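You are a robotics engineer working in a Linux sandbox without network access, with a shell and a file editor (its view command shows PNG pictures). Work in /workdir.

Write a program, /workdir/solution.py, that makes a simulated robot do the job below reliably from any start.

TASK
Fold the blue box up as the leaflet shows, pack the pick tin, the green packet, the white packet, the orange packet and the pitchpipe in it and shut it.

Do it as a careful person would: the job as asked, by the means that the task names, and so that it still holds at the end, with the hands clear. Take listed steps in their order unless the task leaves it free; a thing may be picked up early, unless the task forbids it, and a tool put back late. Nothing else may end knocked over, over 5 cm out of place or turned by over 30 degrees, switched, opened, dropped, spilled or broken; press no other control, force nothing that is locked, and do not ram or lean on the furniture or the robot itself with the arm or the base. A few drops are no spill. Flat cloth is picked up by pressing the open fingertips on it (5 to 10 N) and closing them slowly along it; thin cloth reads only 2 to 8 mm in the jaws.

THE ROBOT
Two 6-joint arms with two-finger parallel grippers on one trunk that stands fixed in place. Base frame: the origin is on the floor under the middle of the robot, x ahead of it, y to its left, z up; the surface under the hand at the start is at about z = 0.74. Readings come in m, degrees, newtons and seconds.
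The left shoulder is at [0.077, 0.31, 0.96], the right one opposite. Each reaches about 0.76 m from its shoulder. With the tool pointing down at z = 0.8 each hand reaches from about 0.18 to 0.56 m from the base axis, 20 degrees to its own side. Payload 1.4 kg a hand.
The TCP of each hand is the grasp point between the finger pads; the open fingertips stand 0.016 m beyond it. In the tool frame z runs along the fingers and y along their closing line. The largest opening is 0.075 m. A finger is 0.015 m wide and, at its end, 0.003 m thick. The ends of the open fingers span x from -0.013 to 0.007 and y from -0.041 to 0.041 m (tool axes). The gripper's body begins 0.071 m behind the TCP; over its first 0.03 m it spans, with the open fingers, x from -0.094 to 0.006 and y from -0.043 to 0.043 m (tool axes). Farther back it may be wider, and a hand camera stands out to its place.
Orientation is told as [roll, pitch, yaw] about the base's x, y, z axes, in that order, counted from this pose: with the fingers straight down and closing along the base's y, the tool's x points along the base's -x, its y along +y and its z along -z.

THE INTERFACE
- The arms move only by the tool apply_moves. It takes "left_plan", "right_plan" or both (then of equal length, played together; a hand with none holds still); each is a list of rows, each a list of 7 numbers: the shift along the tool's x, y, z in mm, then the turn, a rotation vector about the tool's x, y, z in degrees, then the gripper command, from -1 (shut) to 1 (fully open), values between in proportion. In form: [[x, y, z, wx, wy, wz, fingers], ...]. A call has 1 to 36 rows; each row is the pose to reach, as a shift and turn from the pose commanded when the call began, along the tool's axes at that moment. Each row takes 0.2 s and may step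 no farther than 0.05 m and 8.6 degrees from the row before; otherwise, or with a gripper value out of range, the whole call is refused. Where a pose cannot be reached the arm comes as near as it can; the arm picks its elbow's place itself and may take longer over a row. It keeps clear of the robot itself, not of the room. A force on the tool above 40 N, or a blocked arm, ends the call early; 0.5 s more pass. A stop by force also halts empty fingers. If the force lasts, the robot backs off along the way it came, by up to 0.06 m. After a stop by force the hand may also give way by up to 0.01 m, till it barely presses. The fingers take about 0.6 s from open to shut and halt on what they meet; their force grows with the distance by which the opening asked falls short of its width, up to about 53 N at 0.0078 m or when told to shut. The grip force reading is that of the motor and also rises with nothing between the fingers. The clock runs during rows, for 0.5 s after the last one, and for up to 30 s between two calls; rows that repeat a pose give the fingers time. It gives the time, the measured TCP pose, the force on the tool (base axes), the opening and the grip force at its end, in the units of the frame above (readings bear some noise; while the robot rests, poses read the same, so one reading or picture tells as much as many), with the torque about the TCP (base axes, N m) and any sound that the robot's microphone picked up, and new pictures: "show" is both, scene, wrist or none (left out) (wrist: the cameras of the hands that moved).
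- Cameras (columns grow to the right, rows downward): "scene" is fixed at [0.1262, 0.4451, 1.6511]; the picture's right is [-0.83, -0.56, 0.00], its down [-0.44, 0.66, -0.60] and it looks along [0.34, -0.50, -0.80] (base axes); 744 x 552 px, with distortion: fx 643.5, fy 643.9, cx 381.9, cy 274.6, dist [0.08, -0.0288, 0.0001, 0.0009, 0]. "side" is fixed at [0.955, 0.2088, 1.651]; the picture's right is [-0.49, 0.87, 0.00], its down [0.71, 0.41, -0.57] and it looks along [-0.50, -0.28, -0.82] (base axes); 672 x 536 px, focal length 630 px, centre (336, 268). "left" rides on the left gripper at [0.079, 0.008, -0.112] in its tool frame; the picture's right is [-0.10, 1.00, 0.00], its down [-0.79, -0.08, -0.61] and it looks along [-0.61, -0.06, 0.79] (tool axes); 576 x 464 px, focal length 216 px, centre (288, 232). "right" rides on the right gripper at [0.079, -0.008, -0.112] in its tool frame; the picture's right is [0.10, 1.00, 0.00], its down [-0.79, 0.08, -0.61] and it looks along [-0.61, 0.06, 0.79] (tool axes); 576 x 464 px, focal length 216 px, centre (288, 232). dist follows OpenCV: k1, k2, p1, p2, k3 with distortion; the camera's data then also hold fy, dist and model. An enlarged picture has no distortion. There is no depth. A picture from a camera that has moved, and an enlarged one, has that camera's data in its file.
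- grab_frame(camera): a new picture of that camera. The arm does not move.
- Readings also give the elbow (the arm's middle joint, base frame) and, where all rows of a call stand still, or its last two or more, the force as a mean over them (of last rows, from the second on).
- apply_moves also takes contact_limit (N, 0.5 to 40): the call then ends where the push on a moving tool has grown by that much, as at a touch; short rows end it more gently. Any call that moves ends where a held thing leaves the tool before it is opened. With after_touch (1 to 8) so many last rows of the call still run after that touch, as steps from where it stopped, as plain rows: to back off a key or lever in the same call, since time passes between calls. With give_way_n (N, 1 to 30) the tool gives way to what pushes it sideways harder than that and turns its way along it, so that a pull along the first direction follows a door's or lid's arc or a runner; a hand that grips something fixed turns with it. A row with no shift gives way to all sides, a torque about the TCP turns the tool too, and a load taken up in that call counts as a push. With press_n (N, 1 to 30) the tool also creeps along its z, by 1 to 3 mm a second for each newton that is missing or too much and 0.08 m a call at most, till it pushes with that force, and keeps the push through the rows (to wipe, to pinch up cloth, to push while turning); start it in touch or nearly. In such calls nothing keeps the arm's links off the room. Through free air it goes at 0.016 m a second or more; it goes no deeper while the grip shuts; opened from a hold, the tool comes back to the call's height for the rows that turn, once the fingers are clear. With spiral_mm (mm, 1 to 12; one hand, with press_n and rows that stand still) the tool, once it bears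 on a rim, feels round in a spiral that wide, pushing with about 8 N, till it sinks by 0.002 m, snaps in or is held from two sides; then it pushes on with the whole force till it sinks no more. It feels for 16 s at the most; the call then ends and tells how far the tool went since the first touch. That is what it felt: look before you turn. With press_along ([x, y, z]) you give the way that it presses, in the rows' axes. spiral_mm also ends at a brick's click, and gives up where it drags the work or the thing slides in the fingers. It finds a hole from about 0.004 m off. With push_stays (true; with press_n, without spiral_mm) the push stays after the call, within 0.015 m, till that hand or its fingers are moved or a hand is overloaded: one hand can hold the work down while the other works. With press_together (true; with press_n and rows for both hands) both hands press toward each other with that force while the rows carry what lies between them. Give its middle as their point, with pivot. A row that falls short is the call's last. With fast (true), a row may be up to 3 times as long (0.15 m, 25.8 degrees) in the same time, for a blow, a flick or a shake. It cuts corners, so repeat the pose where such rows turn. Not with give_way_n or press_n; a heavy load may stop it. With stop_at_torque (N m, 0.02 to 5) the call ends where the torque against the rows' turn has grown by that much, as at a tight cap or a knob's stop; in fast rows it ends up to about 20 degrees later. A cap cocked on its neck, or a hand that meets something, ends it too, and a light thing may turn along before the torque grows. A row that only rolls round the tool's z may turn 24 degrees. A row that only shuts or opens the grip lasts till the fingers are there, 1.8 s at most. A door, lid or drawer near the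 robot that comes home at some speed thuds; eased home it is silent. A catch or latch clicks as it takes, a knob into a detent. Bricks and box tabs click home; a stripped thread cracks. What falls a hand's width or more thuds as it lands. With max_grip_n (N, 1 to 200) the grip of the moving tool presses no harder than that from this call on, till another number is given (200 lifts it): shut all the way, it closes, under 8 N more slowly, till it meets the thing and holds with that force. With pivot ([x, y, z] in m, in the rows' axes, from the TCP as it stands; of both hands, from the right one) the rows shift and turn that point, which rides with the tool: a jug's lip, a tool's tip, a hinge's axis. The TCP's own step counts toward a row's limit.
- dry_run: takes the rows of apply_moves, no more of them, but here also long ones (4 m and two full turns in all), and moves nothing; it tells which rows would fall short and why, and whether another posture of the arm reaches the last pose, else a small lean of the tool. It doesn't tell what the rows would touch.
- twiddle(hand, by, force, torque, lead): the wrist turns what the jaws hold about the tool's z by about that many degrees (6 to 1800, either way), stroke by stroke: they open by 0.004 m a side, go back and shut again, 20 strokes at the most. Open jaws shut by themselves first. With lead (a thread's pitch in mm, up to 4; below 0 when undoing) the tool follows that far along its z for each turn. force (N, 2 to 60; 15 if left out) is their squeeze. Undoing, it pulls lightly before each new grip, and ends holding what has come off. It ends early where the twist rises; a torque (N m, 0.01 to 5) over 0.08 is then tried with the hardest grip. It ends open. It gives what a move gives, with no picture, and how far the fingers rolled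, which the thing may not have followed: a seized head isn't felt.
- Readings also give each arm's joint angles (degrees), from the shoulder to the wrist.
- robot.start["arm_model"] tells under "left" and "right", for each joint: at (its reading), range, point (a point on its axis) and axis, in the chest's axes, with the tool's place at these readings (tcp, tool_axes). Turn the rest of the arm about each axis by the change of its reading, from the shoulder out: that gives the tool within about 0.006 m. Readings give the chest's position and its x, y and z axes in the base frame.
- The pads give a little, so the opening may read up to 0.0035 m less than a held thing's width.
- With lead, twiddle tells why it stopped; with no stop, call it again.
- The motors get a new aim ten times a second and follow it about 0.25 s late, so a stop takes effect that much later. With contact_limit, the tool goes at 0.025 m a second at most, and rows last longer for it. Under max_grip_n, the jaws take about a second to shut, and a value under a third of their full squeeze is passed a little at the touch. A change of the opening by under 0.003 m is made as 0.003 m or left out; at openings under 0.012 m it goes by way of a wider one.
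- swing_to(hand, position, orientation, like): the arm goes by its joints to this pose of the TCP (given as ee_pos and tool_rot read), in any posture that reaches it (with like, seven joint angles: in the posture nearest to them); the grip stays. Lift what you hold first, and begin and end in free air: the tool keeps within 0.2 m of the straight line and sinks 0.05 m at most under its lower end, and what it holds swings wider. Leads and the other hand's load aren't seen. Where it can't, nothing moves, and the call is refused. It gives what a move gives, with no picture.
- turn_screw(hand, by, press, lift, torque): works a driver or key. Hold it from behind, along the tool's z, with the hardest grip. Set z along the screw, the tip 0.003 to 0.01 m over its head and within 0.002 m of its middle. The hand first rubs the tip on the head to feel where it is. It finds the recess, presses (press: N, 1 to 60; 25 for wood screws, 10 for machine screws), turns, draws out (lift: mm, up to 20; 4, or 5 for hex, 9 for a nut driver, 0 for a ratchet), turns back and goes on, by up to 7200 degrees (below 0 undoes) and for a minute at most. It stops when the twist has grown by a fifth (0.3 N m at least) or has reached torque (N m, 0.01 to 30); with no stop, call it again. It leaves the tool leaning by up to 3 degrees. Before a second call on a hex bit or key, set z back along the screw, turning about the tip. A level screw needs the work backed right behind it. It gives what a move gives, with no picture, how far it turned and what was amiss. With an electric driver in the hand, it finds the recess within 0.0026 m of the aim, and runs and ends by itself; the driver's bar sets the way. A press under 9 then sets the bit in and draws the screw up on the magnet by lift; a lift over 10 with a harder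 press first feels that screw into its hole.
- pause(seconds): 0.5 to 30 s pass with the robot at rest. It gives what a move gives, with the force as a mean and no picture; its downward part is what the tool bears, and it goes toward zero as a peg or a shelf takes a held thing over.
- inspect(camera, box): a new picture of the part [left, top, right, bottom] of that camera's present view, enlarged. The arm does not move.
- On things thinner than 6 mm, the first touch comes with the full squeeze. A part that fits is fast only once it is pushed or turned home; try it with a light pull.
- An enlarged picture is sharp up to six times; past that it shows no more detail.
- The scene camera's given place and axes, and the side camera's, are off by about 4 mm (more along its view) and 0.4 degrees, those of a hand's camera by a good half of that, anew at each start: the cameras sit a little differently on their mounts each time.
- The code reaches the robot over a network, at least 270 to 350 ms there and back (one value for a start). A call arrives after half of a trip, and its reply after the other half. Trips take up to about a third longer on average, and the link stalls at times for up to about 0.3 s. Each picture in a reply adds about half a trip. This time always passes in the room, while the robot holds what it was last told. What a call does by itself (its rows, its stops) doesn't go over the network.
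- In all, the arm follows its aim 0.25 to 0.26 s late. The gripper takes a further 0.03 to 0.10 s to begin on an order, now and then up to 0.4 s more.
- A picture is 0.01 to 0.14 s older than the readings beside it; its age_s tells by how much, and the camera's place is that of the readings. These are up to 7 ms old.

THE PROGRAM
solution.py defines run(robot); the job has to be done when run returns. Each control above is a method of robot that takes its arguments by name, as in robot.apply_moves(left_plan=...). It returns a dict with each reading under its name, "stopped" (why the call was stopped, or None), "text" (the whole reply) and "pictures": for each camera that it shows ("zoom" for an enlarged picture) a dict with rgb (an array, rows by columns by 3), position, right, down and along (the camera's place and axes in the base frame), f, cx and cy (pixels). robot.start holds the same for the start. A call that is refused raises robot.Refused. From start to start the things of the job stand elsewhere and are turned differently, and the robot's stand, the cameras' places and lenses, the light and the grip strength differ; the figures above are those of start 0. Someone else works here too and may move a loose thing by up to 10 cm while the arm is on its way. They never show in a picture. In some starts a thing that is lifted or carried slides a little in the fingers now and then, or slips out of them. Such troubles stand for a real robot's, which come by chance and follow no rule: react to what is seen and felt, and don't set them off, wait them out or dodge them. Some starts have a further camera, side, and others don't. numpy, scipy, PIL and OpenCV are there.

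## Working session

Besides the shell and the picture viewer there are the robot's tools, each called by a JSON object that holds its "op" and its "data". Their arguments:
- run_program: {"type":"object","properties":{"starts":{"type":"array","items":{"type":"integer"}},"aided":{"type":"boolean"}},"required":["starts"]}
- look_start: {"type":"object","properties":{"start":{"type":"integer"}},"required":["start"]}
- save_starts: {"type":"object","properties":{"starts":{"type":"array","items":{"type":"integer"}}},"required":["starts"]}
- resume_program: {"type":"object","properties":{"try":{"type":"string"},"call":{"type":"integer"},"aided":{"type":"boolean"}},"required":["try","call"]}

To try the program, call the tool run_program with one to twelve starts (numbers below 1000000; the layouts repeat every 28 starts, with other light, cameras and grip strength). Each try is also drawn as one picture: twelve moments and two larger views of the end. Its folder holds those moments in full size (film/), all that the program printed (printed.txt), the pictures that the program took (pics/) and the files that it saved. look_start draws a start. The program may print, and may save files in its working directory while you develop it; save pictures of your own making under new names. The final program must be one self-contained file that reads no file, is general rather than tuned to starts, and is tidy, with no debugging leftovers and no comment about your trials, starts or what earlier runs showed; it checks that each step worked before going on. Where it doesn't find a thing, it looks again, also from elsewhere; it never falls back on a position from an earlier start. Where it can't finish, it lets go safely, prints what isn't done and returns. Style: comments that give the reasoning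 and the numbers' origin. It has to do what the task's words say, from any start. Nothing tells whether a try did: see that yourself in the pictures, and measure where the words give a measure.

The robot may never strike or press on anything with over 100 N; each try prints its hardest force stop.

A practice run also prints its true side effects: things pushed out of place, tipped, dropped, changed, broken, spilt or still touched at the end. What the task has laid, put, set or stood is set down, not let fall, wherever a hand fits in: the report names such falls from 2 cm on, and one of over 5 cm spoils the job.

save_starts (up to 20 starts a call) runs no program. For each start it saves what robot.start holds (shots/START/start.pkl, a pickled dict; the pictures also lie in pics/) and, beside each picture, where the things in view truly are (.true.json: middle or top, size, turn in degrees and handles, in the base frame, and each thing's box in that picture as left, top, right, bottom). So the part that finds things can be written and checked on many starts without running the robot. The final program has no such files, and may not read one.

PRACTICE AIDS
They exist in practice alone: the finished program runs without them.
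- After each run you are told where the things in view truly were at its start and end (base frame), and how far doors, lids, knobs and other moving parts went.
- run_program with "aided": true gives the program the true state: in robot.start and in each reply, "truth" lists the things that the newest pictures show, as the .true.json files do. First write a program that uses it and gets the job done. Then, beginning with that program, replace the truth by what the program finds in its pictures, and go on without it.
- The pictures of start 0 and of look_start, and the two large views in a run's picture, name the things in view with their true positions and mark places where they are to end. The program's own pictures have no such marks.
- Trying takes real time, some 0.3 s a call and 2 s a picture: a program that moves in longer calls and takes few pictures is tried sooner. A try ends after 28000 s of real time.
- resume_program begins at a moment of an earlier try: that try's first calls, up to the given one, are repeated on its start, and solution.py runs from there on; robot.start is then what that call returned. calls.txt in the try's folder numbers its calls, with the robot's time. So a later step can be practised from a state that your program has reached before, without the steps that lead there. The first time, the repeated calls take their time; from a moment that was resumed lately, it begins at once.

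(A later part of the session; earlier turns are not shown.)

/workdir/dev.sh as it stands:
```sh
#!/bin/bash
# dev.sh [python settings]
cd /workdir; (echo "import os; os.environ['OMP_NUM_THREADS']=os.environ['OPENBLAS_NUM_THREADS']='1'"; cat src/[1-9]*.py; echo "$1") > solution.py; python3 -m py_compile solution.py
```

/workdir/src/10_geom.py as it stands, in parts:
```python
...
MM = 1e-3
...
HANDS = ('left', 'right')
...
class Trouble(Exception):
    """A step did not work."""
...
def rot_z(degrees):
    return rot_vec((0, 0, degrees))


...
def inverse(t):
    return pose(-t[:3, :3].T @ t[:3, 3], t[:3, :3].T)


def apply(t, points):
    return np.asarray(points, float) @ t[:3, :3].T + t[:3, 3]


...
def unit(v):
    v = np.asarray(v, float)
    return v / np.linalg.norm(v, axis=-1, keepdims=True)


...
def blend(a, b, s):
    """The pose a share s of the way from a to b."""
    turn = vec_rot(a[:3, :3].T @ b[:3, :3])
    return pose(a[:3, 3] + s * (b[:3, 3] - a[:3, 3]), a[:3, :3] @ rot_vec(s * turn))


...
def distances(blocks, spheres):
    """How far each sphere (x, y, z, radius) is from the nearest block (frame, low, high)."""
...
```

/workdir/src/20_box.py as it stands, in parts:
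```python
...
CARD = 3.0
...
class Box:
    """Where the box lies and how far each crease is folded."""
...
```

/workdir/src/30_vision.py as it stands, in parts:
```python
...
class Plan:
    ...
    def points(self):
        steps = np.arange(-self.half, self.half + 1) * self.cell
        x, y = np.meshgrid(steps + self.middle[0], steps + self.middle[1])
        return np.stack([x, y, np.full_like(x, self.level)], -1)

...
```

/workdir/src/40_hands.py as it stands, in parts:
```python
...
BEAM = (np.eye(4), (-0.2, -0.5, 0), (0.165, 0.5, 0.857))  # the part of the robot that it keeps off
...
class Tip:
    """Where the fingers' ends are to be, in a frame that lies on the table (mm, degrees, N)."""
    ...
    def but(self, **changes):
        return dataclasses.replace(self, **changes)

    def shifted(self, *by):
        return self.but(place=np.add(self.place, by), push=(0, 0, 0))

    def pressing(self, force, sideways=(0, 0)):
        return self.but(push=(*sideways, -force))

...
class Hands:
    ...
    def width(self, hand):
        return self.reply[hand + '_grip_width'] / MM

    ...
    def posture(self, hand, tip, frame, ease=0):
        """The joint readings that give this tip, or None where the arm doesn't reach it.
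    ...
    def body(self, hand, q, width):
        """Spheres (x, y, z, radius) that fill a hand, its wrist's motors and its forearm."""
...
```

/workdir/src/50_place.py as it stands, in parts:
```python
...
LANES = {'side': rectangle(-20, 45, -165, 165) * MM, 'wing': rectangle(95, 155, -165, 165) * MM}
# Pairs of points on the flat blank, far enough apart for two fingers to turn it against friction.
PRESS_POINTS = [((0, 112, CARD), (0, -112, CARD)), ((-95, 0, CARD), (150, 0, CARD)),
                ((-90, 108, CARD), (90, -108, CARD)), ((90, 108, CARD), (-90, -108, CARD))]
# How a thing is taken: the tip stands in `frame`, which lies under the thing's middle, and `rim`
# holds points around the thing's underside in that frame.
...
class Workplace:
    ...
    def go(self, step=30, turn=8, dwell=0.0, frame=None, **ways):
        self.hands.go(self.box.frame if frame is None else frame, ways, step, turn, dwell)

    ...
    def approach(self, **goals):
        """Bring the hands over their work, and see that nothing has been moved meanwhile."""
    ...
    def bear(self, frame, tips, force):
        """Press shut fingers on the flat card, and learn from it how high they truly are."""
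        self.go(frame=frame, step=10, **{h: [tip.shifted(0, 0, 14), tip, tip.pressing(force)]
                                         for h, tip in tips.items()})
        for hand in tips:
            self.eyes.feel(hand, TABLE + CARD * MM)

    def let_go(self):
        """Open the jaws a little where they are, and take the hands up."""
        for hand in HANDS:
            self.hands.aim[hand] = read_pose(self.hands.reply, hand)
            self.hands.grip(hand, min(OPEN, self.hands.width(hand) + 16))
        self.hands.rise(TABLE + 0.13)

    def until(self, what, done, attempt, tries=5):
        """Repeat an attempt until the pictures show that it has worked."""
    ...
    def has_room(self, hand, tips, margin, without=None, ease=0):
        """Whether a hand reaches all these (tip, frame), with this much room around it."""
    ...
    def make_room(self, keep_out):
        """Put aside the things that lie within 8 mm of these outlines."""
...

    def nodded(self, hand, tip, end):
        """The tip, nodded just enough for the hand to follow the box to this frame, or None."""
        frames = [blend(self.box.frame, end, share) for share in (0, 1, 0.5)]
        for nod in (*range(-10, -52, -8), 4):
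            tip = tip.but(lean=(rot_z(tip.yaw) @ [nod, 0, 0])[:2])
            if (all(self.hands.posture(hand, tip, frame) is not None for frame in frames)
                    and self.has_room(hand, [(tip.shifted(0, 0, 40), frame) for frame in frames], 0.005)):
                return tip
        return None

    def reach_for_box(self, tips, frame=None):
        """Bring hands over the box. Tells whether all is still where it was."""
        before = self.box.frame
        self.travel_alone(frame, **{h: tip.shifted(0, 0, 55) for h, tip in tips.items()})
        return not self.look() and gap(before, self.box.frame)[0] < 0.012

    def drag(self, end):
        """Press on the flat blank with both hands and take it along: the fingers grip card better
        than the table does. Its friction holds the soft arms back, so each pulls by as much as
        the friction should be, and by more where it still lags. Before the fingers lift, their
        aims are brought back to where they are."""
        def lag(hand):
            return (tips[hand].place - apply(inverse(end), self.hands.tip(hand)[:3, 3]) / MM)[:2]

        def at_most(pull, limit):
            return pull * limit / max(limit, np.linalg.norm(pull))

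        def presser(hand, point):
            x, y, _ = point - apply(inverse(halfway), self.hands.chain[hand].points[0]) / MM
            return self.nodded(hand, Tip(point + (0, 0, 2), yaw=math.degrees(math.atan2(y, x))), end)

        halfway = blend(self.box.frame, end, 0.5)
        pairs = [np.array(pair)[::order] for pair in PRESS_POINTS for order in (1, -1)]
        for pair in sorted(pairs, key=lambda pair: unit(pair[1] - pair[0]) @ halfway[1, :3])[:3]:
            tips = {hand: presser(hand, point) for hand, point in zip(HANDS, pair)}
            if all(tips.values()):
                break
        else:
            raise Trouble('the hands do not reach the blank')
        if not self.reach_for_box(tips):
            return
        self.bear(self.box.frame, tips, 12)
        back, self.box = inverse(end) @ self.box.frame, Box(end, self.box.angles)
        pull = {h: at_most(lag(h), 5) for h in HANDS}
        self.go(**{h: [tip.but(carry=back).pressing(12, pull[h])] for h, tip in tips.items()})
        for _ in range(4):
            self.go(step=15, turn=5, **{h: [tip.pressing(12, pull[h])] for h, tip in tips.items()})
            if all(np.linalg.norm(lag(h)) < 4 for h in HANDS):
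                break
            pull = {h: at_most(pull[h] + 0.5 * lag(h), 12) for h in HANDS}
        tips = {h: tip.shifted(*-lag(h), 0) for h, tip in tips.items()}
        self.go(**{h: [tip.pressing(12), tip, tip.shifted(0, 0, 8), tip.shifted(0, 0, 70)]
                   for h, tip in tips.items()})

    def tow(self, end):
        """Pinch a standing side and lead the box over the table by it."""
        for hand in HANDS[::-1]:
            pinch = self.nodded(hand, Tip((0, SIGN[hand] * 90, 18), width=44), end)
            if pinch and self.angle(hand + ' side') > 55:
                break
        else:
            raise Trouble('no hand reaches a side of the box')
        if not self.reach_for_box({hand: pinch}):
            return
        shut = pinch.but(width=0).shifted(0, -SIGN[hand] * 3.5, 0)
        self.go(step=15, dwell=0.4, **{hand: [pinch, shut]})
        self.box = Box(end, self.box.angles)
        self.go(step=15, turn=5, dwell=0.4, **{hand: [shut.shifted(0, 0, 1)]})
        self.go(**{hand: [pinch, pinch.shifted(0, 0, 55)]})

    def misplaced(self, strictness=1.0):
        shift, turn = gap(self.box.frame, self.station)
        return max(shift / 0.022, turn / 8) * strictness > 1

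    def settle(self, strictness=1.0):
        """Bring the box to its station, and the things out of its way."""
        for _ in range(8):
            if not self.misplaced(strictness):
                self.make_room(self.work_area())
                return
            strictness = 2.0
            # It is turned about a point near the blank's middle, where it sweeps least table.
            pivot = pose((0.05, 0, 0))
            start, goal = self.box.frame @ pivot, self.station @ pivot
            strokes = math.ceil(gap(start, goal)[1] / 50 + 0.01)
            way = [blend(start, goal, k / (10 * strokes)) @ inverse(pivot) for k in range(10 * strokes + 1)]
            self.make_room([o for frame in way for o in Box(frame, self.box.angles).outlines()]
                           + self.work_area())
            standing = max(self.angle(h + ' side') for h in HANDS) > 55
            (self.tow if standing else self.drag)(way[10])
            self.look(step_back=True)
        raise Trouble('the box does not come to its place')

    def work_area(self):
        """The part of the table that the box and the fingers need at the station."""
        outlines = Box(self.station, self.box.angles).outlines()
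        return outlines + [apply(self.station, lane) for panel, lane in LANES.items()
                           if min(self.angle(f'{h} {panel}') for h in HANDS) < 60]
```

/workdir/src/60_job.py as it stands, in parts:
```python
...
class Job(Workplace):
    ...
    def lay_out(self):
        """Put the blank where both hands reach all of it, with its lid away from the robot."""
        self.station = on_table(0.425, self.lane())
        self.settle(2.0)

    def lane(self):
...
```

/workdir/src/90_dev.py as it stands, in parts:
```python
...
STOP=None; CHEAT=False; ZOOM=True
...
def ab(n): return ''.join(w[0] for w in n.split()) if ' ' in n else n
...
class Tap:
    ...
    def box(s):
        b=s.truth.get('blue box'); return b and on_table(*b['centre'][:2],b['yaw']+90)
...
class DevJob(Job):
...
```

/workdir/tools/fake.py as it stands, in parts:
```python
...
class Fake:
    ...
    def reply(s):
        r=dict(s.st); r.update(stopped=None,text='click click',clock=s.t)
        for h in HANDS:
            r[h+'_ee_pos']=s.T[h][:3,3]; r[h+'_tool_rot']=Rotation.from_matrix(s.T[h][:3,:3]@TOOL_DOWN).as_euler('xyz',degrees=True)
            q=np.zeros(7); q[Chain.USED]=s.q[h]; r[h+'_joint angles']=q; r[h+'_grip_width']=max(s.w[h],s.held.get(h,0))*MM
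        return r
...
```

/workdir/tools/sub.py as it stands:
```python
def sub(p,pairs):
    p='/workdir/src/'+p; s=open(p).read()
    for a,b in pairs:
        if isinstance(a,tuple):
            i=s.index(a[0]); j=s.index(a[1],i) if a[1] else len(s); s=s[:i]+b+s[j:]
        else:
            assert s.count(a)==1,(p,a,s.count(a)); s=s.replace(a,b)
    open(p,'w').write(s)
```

{"op": "resume_program", "data": {"try": "064_start4", "call": 82, "aided": true}}

```text
start 4: the program ran to its end; ended at 157 s after 36 calls; force stops 0; side effects: none; picture: runs/068_start4/film.png
truly, at the start (base frame, m): blue box middle [0.386, -0.065, 0.741], turned -100.0 degrees; pick tin middle [0.33, 0.201, 0.748], turned -133.0 degrees; blue box inside top [0.388, -0.065, 0.743], turned -100.0 degrees; green packet middle [0.545, 0.166, 0.749], turned 96.0 degrees; white packet middle [0.426, 0.125, 0.748], turned -156.0 degrees; orange packet middle [0.357, -0.264, 0.75], turned 94.0 degrees; pitchpipe middle [0.432, -0.356, 0.748], turned 138.0 degrees; hand brush middle [0.405, 0.385, 0.889], turned -88.0 degrees; blue box right side middle [0.368, -0.173, 0.741], turned to 0.0 degrees (shut 90.0, open 0.0); blue box right front ear middle [0.272, -0.157, 0.741], turned to -0.0 degrees (shut 90.0, open 0.0); blue box right back ear middle [0.461, -0.189, 0.741], turned to 0.0 degrees (shut 90.0, open 0.0); blue box front wall middle [0.292, -0.049, 0.741], turned to -0.0 degrees (shut 90.0, open 0.0); blue box wall top middle [0.266, -0.044, 0.741], turned to -0.0 degrees (shut 90.0, open 0.0); blue box back wall middle [0.48, -0.081, 0.741], turned to -0.0 degrees (shut 90.0, open 0.0); blue box inner wall middle [0.24, -0.04, 0.741], turned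 to -0.0 degrees (shut 90.0, open 0.0); blue box right lid wing middle [0.555, -0.195, 0.741], turned to 0.0 degrees (shut 90.0, open 0.0)
truly, at the end (base frame, m): blue box middle [0.417, -0.085, 0.742], turned -94.0 degrees; pick tin middle [0.33, 0.201, 0.748], turned -133.0 degrees; blue box inside top [0.419, -0.085, 0.743], turned -94.0 degrees; green packet middle [0.545, 0.166, 0.749], turned 96.0 degrees; white packet middle [0.426, 0.125, 0.748], turned -156.0 degrees; orange packet middle [0.357, -0.264, 0.75], turned 94.0 degrees; pitchpipe middle [0.432, -0.356, 0.748], turned 138.0 degrees; blue box inner wall middle [0.269, -0.076, 0.742], turned to 0.3 degrees (shut 90.0, open 0.0); blue box wall top middle [0.295, -0.077, 0.742], turned to 1.4 degrees (shut 90.0, open 0.0); blue box front wall middle [0.322, -0.079, 0.742], turned to -0.0 degrees (shut 90.0, open 0.0); blue box right front ear middle [0.313, -0.189, 0.742], turned to 0.9 degrees (shut 90.0, open 0.0); blue box right side middle [0.41, -0.195, 0.742], turned to 0.2 degrees (shut 90.0, open 0.0); blue box left front ear middle [0.327, 0.031, 0.742], turned to 0.2 degrees (shut 90.0, open 0.0); hand brush middle [0.405, 0.385, 0.889], turned -88.0 degrees; blue box left side middle [0.424, 0.025, 0.742], turned to 0.1 degrees (shut 90.0, open 0.0); blue box back wall middle [0.512, -0.091, 0.742], turned to -0.1 degrees (shut 90.0, open 0.0)
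truly, parts that move: blue box right side turns from 90 (shut) to 0 (open) degrees: 0 at the start, 0 to 11.7 on the way, 0.2 at the end; blue box right front ear turns from 90 (shut) to 0 (open) degrees: -0 at the start, -0 to 1 on the way, 0.9 at the end; blue box right back ear turns from 90 (shut) to 0 (open) degrees: 0 at the start, 0 to 0.1 on the way, 0.1 at the end; blue box front wall turns from 90 (shut) to 0 (open) degrees: -0 at the start, -0.2 to 0.2 on the way, -0 at the end; blue box wall top turns from 90 (shut) to 0 (open) degrees: -0 at the start, -0 to 6.9 on the way, 1.4 at the end; blue box back wall turns from 90 (shut) to 0 (open) degrees: -0 at the start, -0.2 to 0.1 on the way, -0.1 at the end; blue box inner wall turns from 90 (shut) to 0 (open) degrees: -0 at the start, -0 to 6.4 on the way, 0.3 at the end; blue box right lid wing turns from 90 (shut) to 0 (open) degrees: 0 at the start, 0 to 0.1 on the way, 0.1 at the end
right side [1.2 -65.8 16.1] [ 0.9 -137.9  11.7] w72.2 g0 F[-1. -1. 2.] box[0.1 -1.2] {}
press [-1.4 -69.3  4.1] [-1.2 -141.2  1.1] w71.9 g0 F[-0. 3. 23.] box[0.1 -1.2] {}
-3.5 68 [-1.4 -71.7  3. ] [-1.2 -139.9  0.7] w68.2 g2 F[-2. 1. 24.] box[0.3 -3.2] {}
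-2.5 65 [-2.4 -71.  3. ] [-2. -136.4  1.1] w65.4 g1 F[-2. -3. 22.] box[0.3 -4.2] {}
1 62 [-2.5 -71.  3.2] [-1.9 -134.9  4.4] w63.9 g10 F[-2. -4. 22.] box[0.3 -4.2] {'rs': 4}
4 59 [-2.3 -73.9  3.3] [-1.8 -133.9  7. ] w60.1 g7 F[-2. -4. 20.] box[0.3 -4.2] {'rs': 7}
8 56 [-2.4 -75.7  3.3] [-2. -133.2  10.9] w58.0 g10 F[-3. -3. 21.] box[0.3 -4.2] {'rs': 12}
right side [0.8 -67.  16.7] [ 0.4 -139.4  12.5] w72.5 g0 F[-0. -0. 1.] box[0.3 -1.3] {}
press [-0.4 -69.7  3.2] [-0.6 -141.8  0.3] w72.2 g0 F[3. 3. 14.] box[0.3 -1.3] {}
-3.5 68 [-0.8 -72.8  2.1] [-0.9 -141.6  -0.2] w68.8 g4 F[1. 1. 18.] box[0.4 -2.3] {}
-2.5 65 [-1.8 -71.6  2.4] [-1.6 -136.4  0.3] w64.8 g0 F[-1. -2. 16.] box[0.4 -3.3] {}
1 62 [-1.7 -72.2  2.4] [-1.6 -134.1  3.6] w62.0 g0 F[-1. -3. 17.] box[0.4 -3.3] {'rs': 4}
4 59 [-1.9 -72.8  2.5] [-1.8 -133.5  6.4] w60.8 g11 F[1. -2. 15.] box[0.4 -3.3] {'rs': 7}
8 56 [-2. -75.7  3. ] [-1.9 -131.9  10.5] w56.7 g5 F[2. -1. 16.] box[0.4 -2.3] {'rs': 11}
inner [-179.4 -47.9  11. ] [-107.  -47.5  15.2] w72.5 g0 F[0. -0. 2.] box[0. -1.2] {}
press [-180.3 -47.8  -1. ] [-108.2 -47.7  2.6] w72.2 g0 F[-1. 0. 18.] box[0. -1.2] {}
-3.5 68 [-177.  -48.2  -1.8] [-108.6 -48.1  2.3] w68.5 g1 F[-3. 1. 20.] box[0. -1.2] {}
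-2.5 65 [-176.7 -48.4  -0.2] [-109.1 -48.3  2.6] w67.6 g12 F[-7. 3. 17.] box[-1. -1.3] {}
1 62 [-176.1 -48.5  4.5] [-112.  -48.3  3. ] w64.2 g15 F[-2. 3. 16.] box[-3. -1.4] {'inner': 3, 'top': 3}
4 59 [-175.4 -48.7  7.1] [-114.7 -48.6  2.7] w60.8 g8 F[-3. 2. 19.] box[-3. -1.4] {'inner': 4, 'top': 5}
8 56 [-174.1 -48.5  11.3] [-117.7 -48.5  3.2] w57.0 g7 F[-2. 1. 17.] box[-2. -1.4] {'inner': 6, 'top': 7}
done
```

```bash
cd /workdir; python3 - <<'E'
exec(open('tools/sub.py').read())
sub('50_place.py',[(('# Pairs of points on the flat blank','# How a thing is taken'),'''# Where the flat blank is pressed to drag it: on its ears. A larger panel would spread the push,
# and with it the table's friction, so widely that the fingers slip when they turn the blank.
PRESS_POINTS = np.array([(x, y, CARD + 2) for x in (-96, 93) for y in (-109, 109)])
'''),
(('    def drag(self, end):','    def tow('),'''    def drag(self, end):
        """Press on the flat blank with both hands and take it along: the fingers grip card (0.75)
        better than the table does (0.55). That friction holds the soft arms back, so each pulls by
        about as much, and aims ahead by what it still lags. Before the fingers lift, their aims
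        are brought back to where they are."""
        def lag(hand):
            return (tips[hand].place - apply(inverse(end), self.hands.tip(hand)[:3, 3]) / MM)[:2]

        def at_most(vector, limit):
            return vector * limit / max(limit, np.linalg.norm(vector))

        def presser(hand, point):
            x, y, _ = point - apply(inverse(halfway), self.hands.chain[hand].points[0]) / MM
            return self.nodded(hand, Tip(point, yaw=math.degrees(math.atan2(y, x))), end)

        def awkwardness(pair):  # the hands like to be side by side, and near to the robot
            left, right = apply(halfway, np.array(pair) * MM)
            return unit(right - left)[1] + max(left[0], right[0])

        halfway = blend(self.box.frame, end, 0.5)
        for pair in sorted(itertools.permutations(PRESS_POINTS, 2), key=awkwardness)[:5]:
            tips = {hand: presser(hand, point) for hand, point in zip(HANDS, pair)}
            if all(tips.values()):
                break
        else:
            raise Trouble('the hands do not reach the blank')
        if not self.reach_for_box(tips):
            return
        self.bear(self.box.frame, tips, 12)
        back, self.box = inverse(end) @ self.box.frame, Box(end, self.box.angles)
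        pull, ahead = {h: at_most(lag(h), 5.5) for h in HANDS}, {h: np.zeros(2) for h in HANDS}
        self.go(**{h: [tip.but(carry=back).pressing(12, pull[h])] for h, tip in tips.items()})
        for _ in range(3):
            self.go(step=15, turn=5, **{h: [tip.shifted(*ahead[h], 0).pressing(12, pull[h])]
                                        for h, tip in tips.items()})
            if all(np.linalg.norm(lag(h)) < 3 for h in HANDS):
                break
            ahead = {h: at_most(ahead[h] + lag(h), 15) for h in HANDS}
        tips = {h: tip.shifted(*-lag(h), 0) for h, tip in tips.items()}
        self.go(**{h: [tip.pressing(12), tip, tip.shifted(0, 0, 8), tip.shifted(0, 0, 70)]
                   for h, tip in tips.items()})

'''),
('''        for _ in range(8):
            if not self.misplaced(strictness):
                self.make_room(self.work_area())
                return
            strictness = 2.0
''','''        for stroke in range(9):
            if not self.misplaced(strictness):
                self.make_room(self.work_area())
                return
            strictness = 2.0 if stroke < 4 else 1.1
''')])
sub('60_job.py',[('''        self.settle(2.0)
''','''        self.until('lay the blank out', lambda: not self.misplaced(1.1), lambda: None)
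''')])
E
cat > exp/x3.py <<'E'
def exp(s):
  s.settle(); s.make_room(s.work_area())
  T=s.hands.robot
  for nod,F in ((-15,15),(0,15)):
    o=f'nod {nod} F {F}:'
    for panel,edge,out,yaw,lean in (('right side',(0,-133.2),(0,-1),0,(nod,0)),('left side',(0,133.2),(0,1),0,(nod,0)),('inner',(-173.7,-47),(-1,0),90,(0,nod/2))):
        out=np.array(out)
        def tip(rock, width, z=CARD, beyond=0):
            place = edge + out * (beyond - width * math.cos(math.radians(rock)))
            return Tip((*place, z), lean - rock * out, yaw, width, -int(np.sign(rot_z(yaw)[:2, 1] @ out)))
        try:
            s.approach(right=tip(0,72,70,5)); s.go(right=[tip(-3.5,72,15,5)])
            s.go(step=8,right=[tip(-3.5,72,5,5),tip(-3.5,72,beyond=5).pressing(10)])
            s.go(step=8,dwell=.2,right=[tip(-3,66,beyond=0).pressing(F),tip(-3,60,beyond=-3).pressing(F)]); g=s.hands.reply['right_gripper_force']; w=s.hands.width('right')
            s.go(step=8,right=[tip(2,57,beyond=-4).pressing(F+3),tip(9,54,beyond=-4).pressing(F+5)])
            a=T.seen.get(panel,0)+(T.seen.get('top',0)+T.seen.get('front',0) if panel=='inner' else 0)
            o+=f" {ab(panel)} w{w:.0f} g{g:.0f} F{np.linalg.norm(s.hands.reply['right_ft_force']):.0f} ={a:.0f};"
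            s.go(right=[tip(9,54,8).but(width=72),tip(0,72,70)])
        except Trouble as e: o+=f' {e}'[:60]; s.let_go()
    sys.stdout.write(o+'\n')
DevJob.exp=exp; DevJob.steps=lambda s:[s.survey,s.lay_out,s.exp]; STOP='exp'
E
./dev.sh "$(cat exp/x3.py)"; cat tools/fakeall.sh
```

```text
#!/bin/bash
cd /workdir; (timeout 500 python3 tools/fake.py "${1:-[0,1,2,3,4,5,6,7,8,9,10,11,13]}" > /tmp/f1.txt 2>&1 & timeout 500 python3 tools/fake.py "${2:-list(range(14,20))+list(range(21,28))}" > /tmp/f2.txt 2>&1; wait); cat /tmp/f1.txt /tmp/f2.txt | sed 's/ calls.*cpu//' | cut -c1-230
```

```bash
cd /workdir; python3 - <<'E'
exec(open('tools/sub.py').read())
sub('60_job.py',[("lambda: not self.misplaced(1.1), lambda: None)","lambda: not self.misplaced(), self.settle)")])
sub('50_place.py',[("    def settle(self, strictness=1.0):\n        \"\"\"Bring the box to its station, and the things out of its way.\"\"\"\n","    def settle(self):\n        \"\"\"Bring the box to its station, and the things out of its way.\"\"\"\n        strictness = 1.0\n")])
E
./dev.sh "$(cat exp/x3.py)"; time tools/fakeall.sh
```

```text
0 0 0 552s 202 5 T12 ^57 ^15 gr:171 ^57 ^15 wh:102 ^57 ^57 ^57 | 
1 -0.05 -0.05 565s 207 4 T8 ^15 wh:72 ^26 pi:161 ^57 ^57 ^57 ^57 ^57 | bear/beam:-11 drag/beam:-12
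2 0.05 -0.05 628s 235 7 T8 ^15 pi:126 ^15 gr:45 ^15 wh:40 ^15 pi:100 ^57 ^57 ^15 wh:261 ^57 ^57 ^57 | sweep/ease left:-6
3 0.05 0 594s 227 6 T12 ^15 wh:45 ^15 pi:122 ^57 ^57 ^15 wh:221 ^57 ^57 ^15 pi:301 ^57 | 
4 0 0 567s 209 5 T12 ^15 pi:100 ^57 ^26 gr:215 ^57 ^57 ^57 ^57 | bear/beam:-2 drag/beam:3
5 0 0 595s 228 7 T12 ^26 pi:141 ^57 ^15 gr:242 ^57 ^15 wh:102 ^57 ^15 or:128 ^57 ^57 | carry*/brush:4 carry/brush:4
6 0 0 596s 227 5 T12 ^15 gr:60 ^15 wh:40 ^15 pi:170 ^57 ^57 ^15 wh:260 ^57 ^57 ^57 | 
7 0 -0.1 628s 236 7 T12 ^15 pi:80 ^26 gr:200 ^26 wh:141 ^57 ^57 ^15 wh:261 ^57 ^15 or:161 ^57 ^57 | carry*/bench:5 carry/bench:5 carry/brush:6 sweep/ease left:-6
8 0 -0.1 629s 236 8 T12 ^15 pi:126 ^15 gr:72 ^15 pi:100 ^57 ^15 gr:209 ^57 ^15 wh:85 ^57 ^57 ^57 | sweep/ease left:-6
9 -0.05 -0.05 563s 209 4 T12 ^15 wh:60 ^57 ^57 ^57 ^15 or:146 ^57 ^57 | bear/beam:-6 drag/beam:-8
10 0 0 540s 194 4 T12 ^15 pi:80 ^57 ^57 ^57 ^57 ^57 | carry*/brush:7 carry/bench:3 carry/brush:7
11 0 -0.05 571s 210 5 T12 ^26 pi:300 ^57 ^57 ^57 ^15 or:146 ^57 ^57 | carry/bench:8
13 0 -0.1 580s 208 5 T8 ^15 gr:20 ^57 ^15 gr:57 ^57 ^57 ^57 ^57 | carry*/brush:7 carry/brush:2 sweep/ease left:-6
14 -0.05 -0.05 587s 218 5 T12 ^15 wh:100 ^15 pi:146 ^57 ^15 gr:82 ^57 ^57 ^57 ^57 | bear/beam:-6 carry*/brush:6 carry/brush:6 drag/beam:-8
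15 0 -0.05 586s 218 6 T12 ^15 wh:60 ^57 ^26 gr:310 ^57 ^57 ^15 or:301 ^57 ^57 | carry*/brush:6 carry/brush:6
16 0 0 574s 209 4 T12 ^15 pi:45 ^57 pi:128 ^57 ^57 ^57 ^57 ^57 | 
17 -0.05 0 554s 203 4 T12 ^15 or:20 ^15 pi:113 ^57 ^57 ^57 ^57 ^57 | 
18 0 0 593s 219 5 T12 ^15 wh:28 ^15 or:60 ^57 ^57 ^15 wh:241 ^57 ^57 ^57 | bear/beam:4 carry*/brush:4 carry/brush:5
19 0 0 554s 199 4 T12 ^57 ^15 gr:72 ^57 ^57 ^57 ^57 | 
21 0 0 572s 208 4 T8 ^15 gr:172 ^57 ^57 ^15 wh:283 ^57 ^57 ^57 | 
22 0 0 568s 210 5 T12 ^57 ^15 gr:224 ^57 ^57 ^26 or:301 ^57 ^57 | 
23 0.05 0 579s 217 7 T12 ^26 pi:310 ^57 ^26 gr:172 ^57 ^57 ^26 or:251 ^57 ^57 | 
24 0 0 589s 218 6 T12 ^15 or:63 ^26 pi:170 ^57 ^15 gr:122 ^57 ^57 ^57 ^57 | carry*/brush:6 carry/brush:1
25 0 -0.05 588s 219 5 T12 ^15 gr:40 ^15 wh:45 ^57 ^15 gr:234 ^57 ^57 ^57 ^57 | carry*/wall:5 carry/wall:5 carry/bench:7
26 0.05 -0.05 608s 229 8 T12 ^15 gr:57 ^15 pi:89 ^57 ^15 gr:100 ^57 ^15 wh:267 ^57 ^57 ^57 | carry*/brush:6 carry/brush:6 sweep/ease left:-6
27 -0.05 -0.1 588s 217 6 T12 ^57 ^15 gr:144 ^57 ^57 wh:80 ^57 ^15 or:102 ^57 ^57 | bear/beam:-6 drag/beam:-9 sweep/ease left:-6
real	1m14.647s
user	2m22.111s
sys	0m0.258s
```

```bash
cd /workdir; python3 - <<'E'
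exec(open('tools/sub.py').read())
sub('50_place.py',[("""            if (all(self.hands.posture(hand, tip, frame) is not None for frame in frames)
                    and self.has_room(hand, [(tip.shifted(0, 0, 40), frame) for frame in frames], 0.005)):
""","""            way = [(tip.shifted(0, 0, z), frame) for z in (8, 40) for frame in frames]
            if self.has_room(hand, way[:1] + way[3:], 0.005) and all(
                    (q := self.hands.posture(hand, tip, frame)) is not None
                    and distances([BEAM], self.hands.body(hand, q, tip.width)).min() > 0.005 for frame in frames):
""")])
E
grep -n "def nodded" -A14 src/50_place.py; python3 - <<'E'
exec(open('/workdir/tools/sub.py').read())
sub('50_place.py',[(("    def nodded(","    def reach_for_box"),'''    def nodded(self, hand, tip, end):
        """The tip, nodded just enough for the hand to follow the box to this frame, or None."""
        def follows(tip, frame):
            q = self.hands.posture(hand, tip, frame)
            return (q is not None and distances([BEAM], self.hands.body(hand, q, tip.width)).min() > 0.005
                    and self.has_room(hand, [(tip.shifted(0, 0, 40), frame)], 0.005))

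        for nod in (*range(-10, -52, -8), 4):
            tip = tip.but(lean=(rot_z(tip.yaw) @ [nod, 0, 0])[:2])
            if all(follows(tip, blend(self.box.frame, end, share)) for share in (0, 1, 0.5)):
                return tip
        return None

''')])
E
./dev.sh "$(cat exp/x3.py)"; tools/fakeall.sh '[1,9,14]' '[27,4,18]'
```

```text
347:    def nodded(self, hand, tip, end):
348-        """The tip, nodded just enough for the hand to follow the box to this frame, or None."""
349-        frames = [blend(self.box.frame, end, share) for share in (0, 1, 0.5)]
350-        for nod in (*range(-10, -52, -8), 4):
351-            tip = tip.but(lean=(rot_z(tip.yaw) @ [nod, 0, 0])[:2])
352-            way = [(tip.shifted(0, 0, z), frame) for z in (8, 40) for frame in frames]
353-            if self.has_room(hand, way[:1] + way[3:], 0.005) and all(
354-                    (q := self.hands.posture(hand, tip, frame)) is not None
355-                    and distances([BEAM], self.hands.body(hand, q, tip.width)).min() > 0.005 for frame in frames):
356-                return tip
357-        return None
358-
359-    def reach_for_box(self, tips, frame=None):
360-        """Bring hands over the box. Tells whether all is still where it was."""
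361-        before = self.box.frame
1 -0.05 -0.05 564s 206 4 T8 ^15 wh:72 ^26 pi:161 ^57 ^57 ^57 ^57 ^57 | 
9 -0.05 -0.05 563s 209 5 T12 ^15 wh:60 ^57 ^57 ^57 ^15 or:146 ^57 ^57 | 
14 -0.05 -0.05 591s 219 6 T12 ^15 wh:100 ^15 pi:146 ^57 ^15 gr:82 ^57 ^57 ^57 ^57 | carry*/brush:6 carry/brush:6
27 -0.05 -0.1 588s 217 6 T12 ^57 ^15 gr:144 ^57 ^57 wh:80 ^57 ^15 or:102 ^57 ^57 | sweep/ease left:-6
4 0 0 567s 209 5 T12 ^15 pi:100 ^57 ^26 gr:215 ^57 ^57 ^57 ^57 | 
18 0 0 595s 220 5 T12 ^15 wh:28 ^15 or:60 ^57 ^57 ^15 wh:241 ^57 ^57 ^57 | carry*/brush:4 carry/brush:5
```

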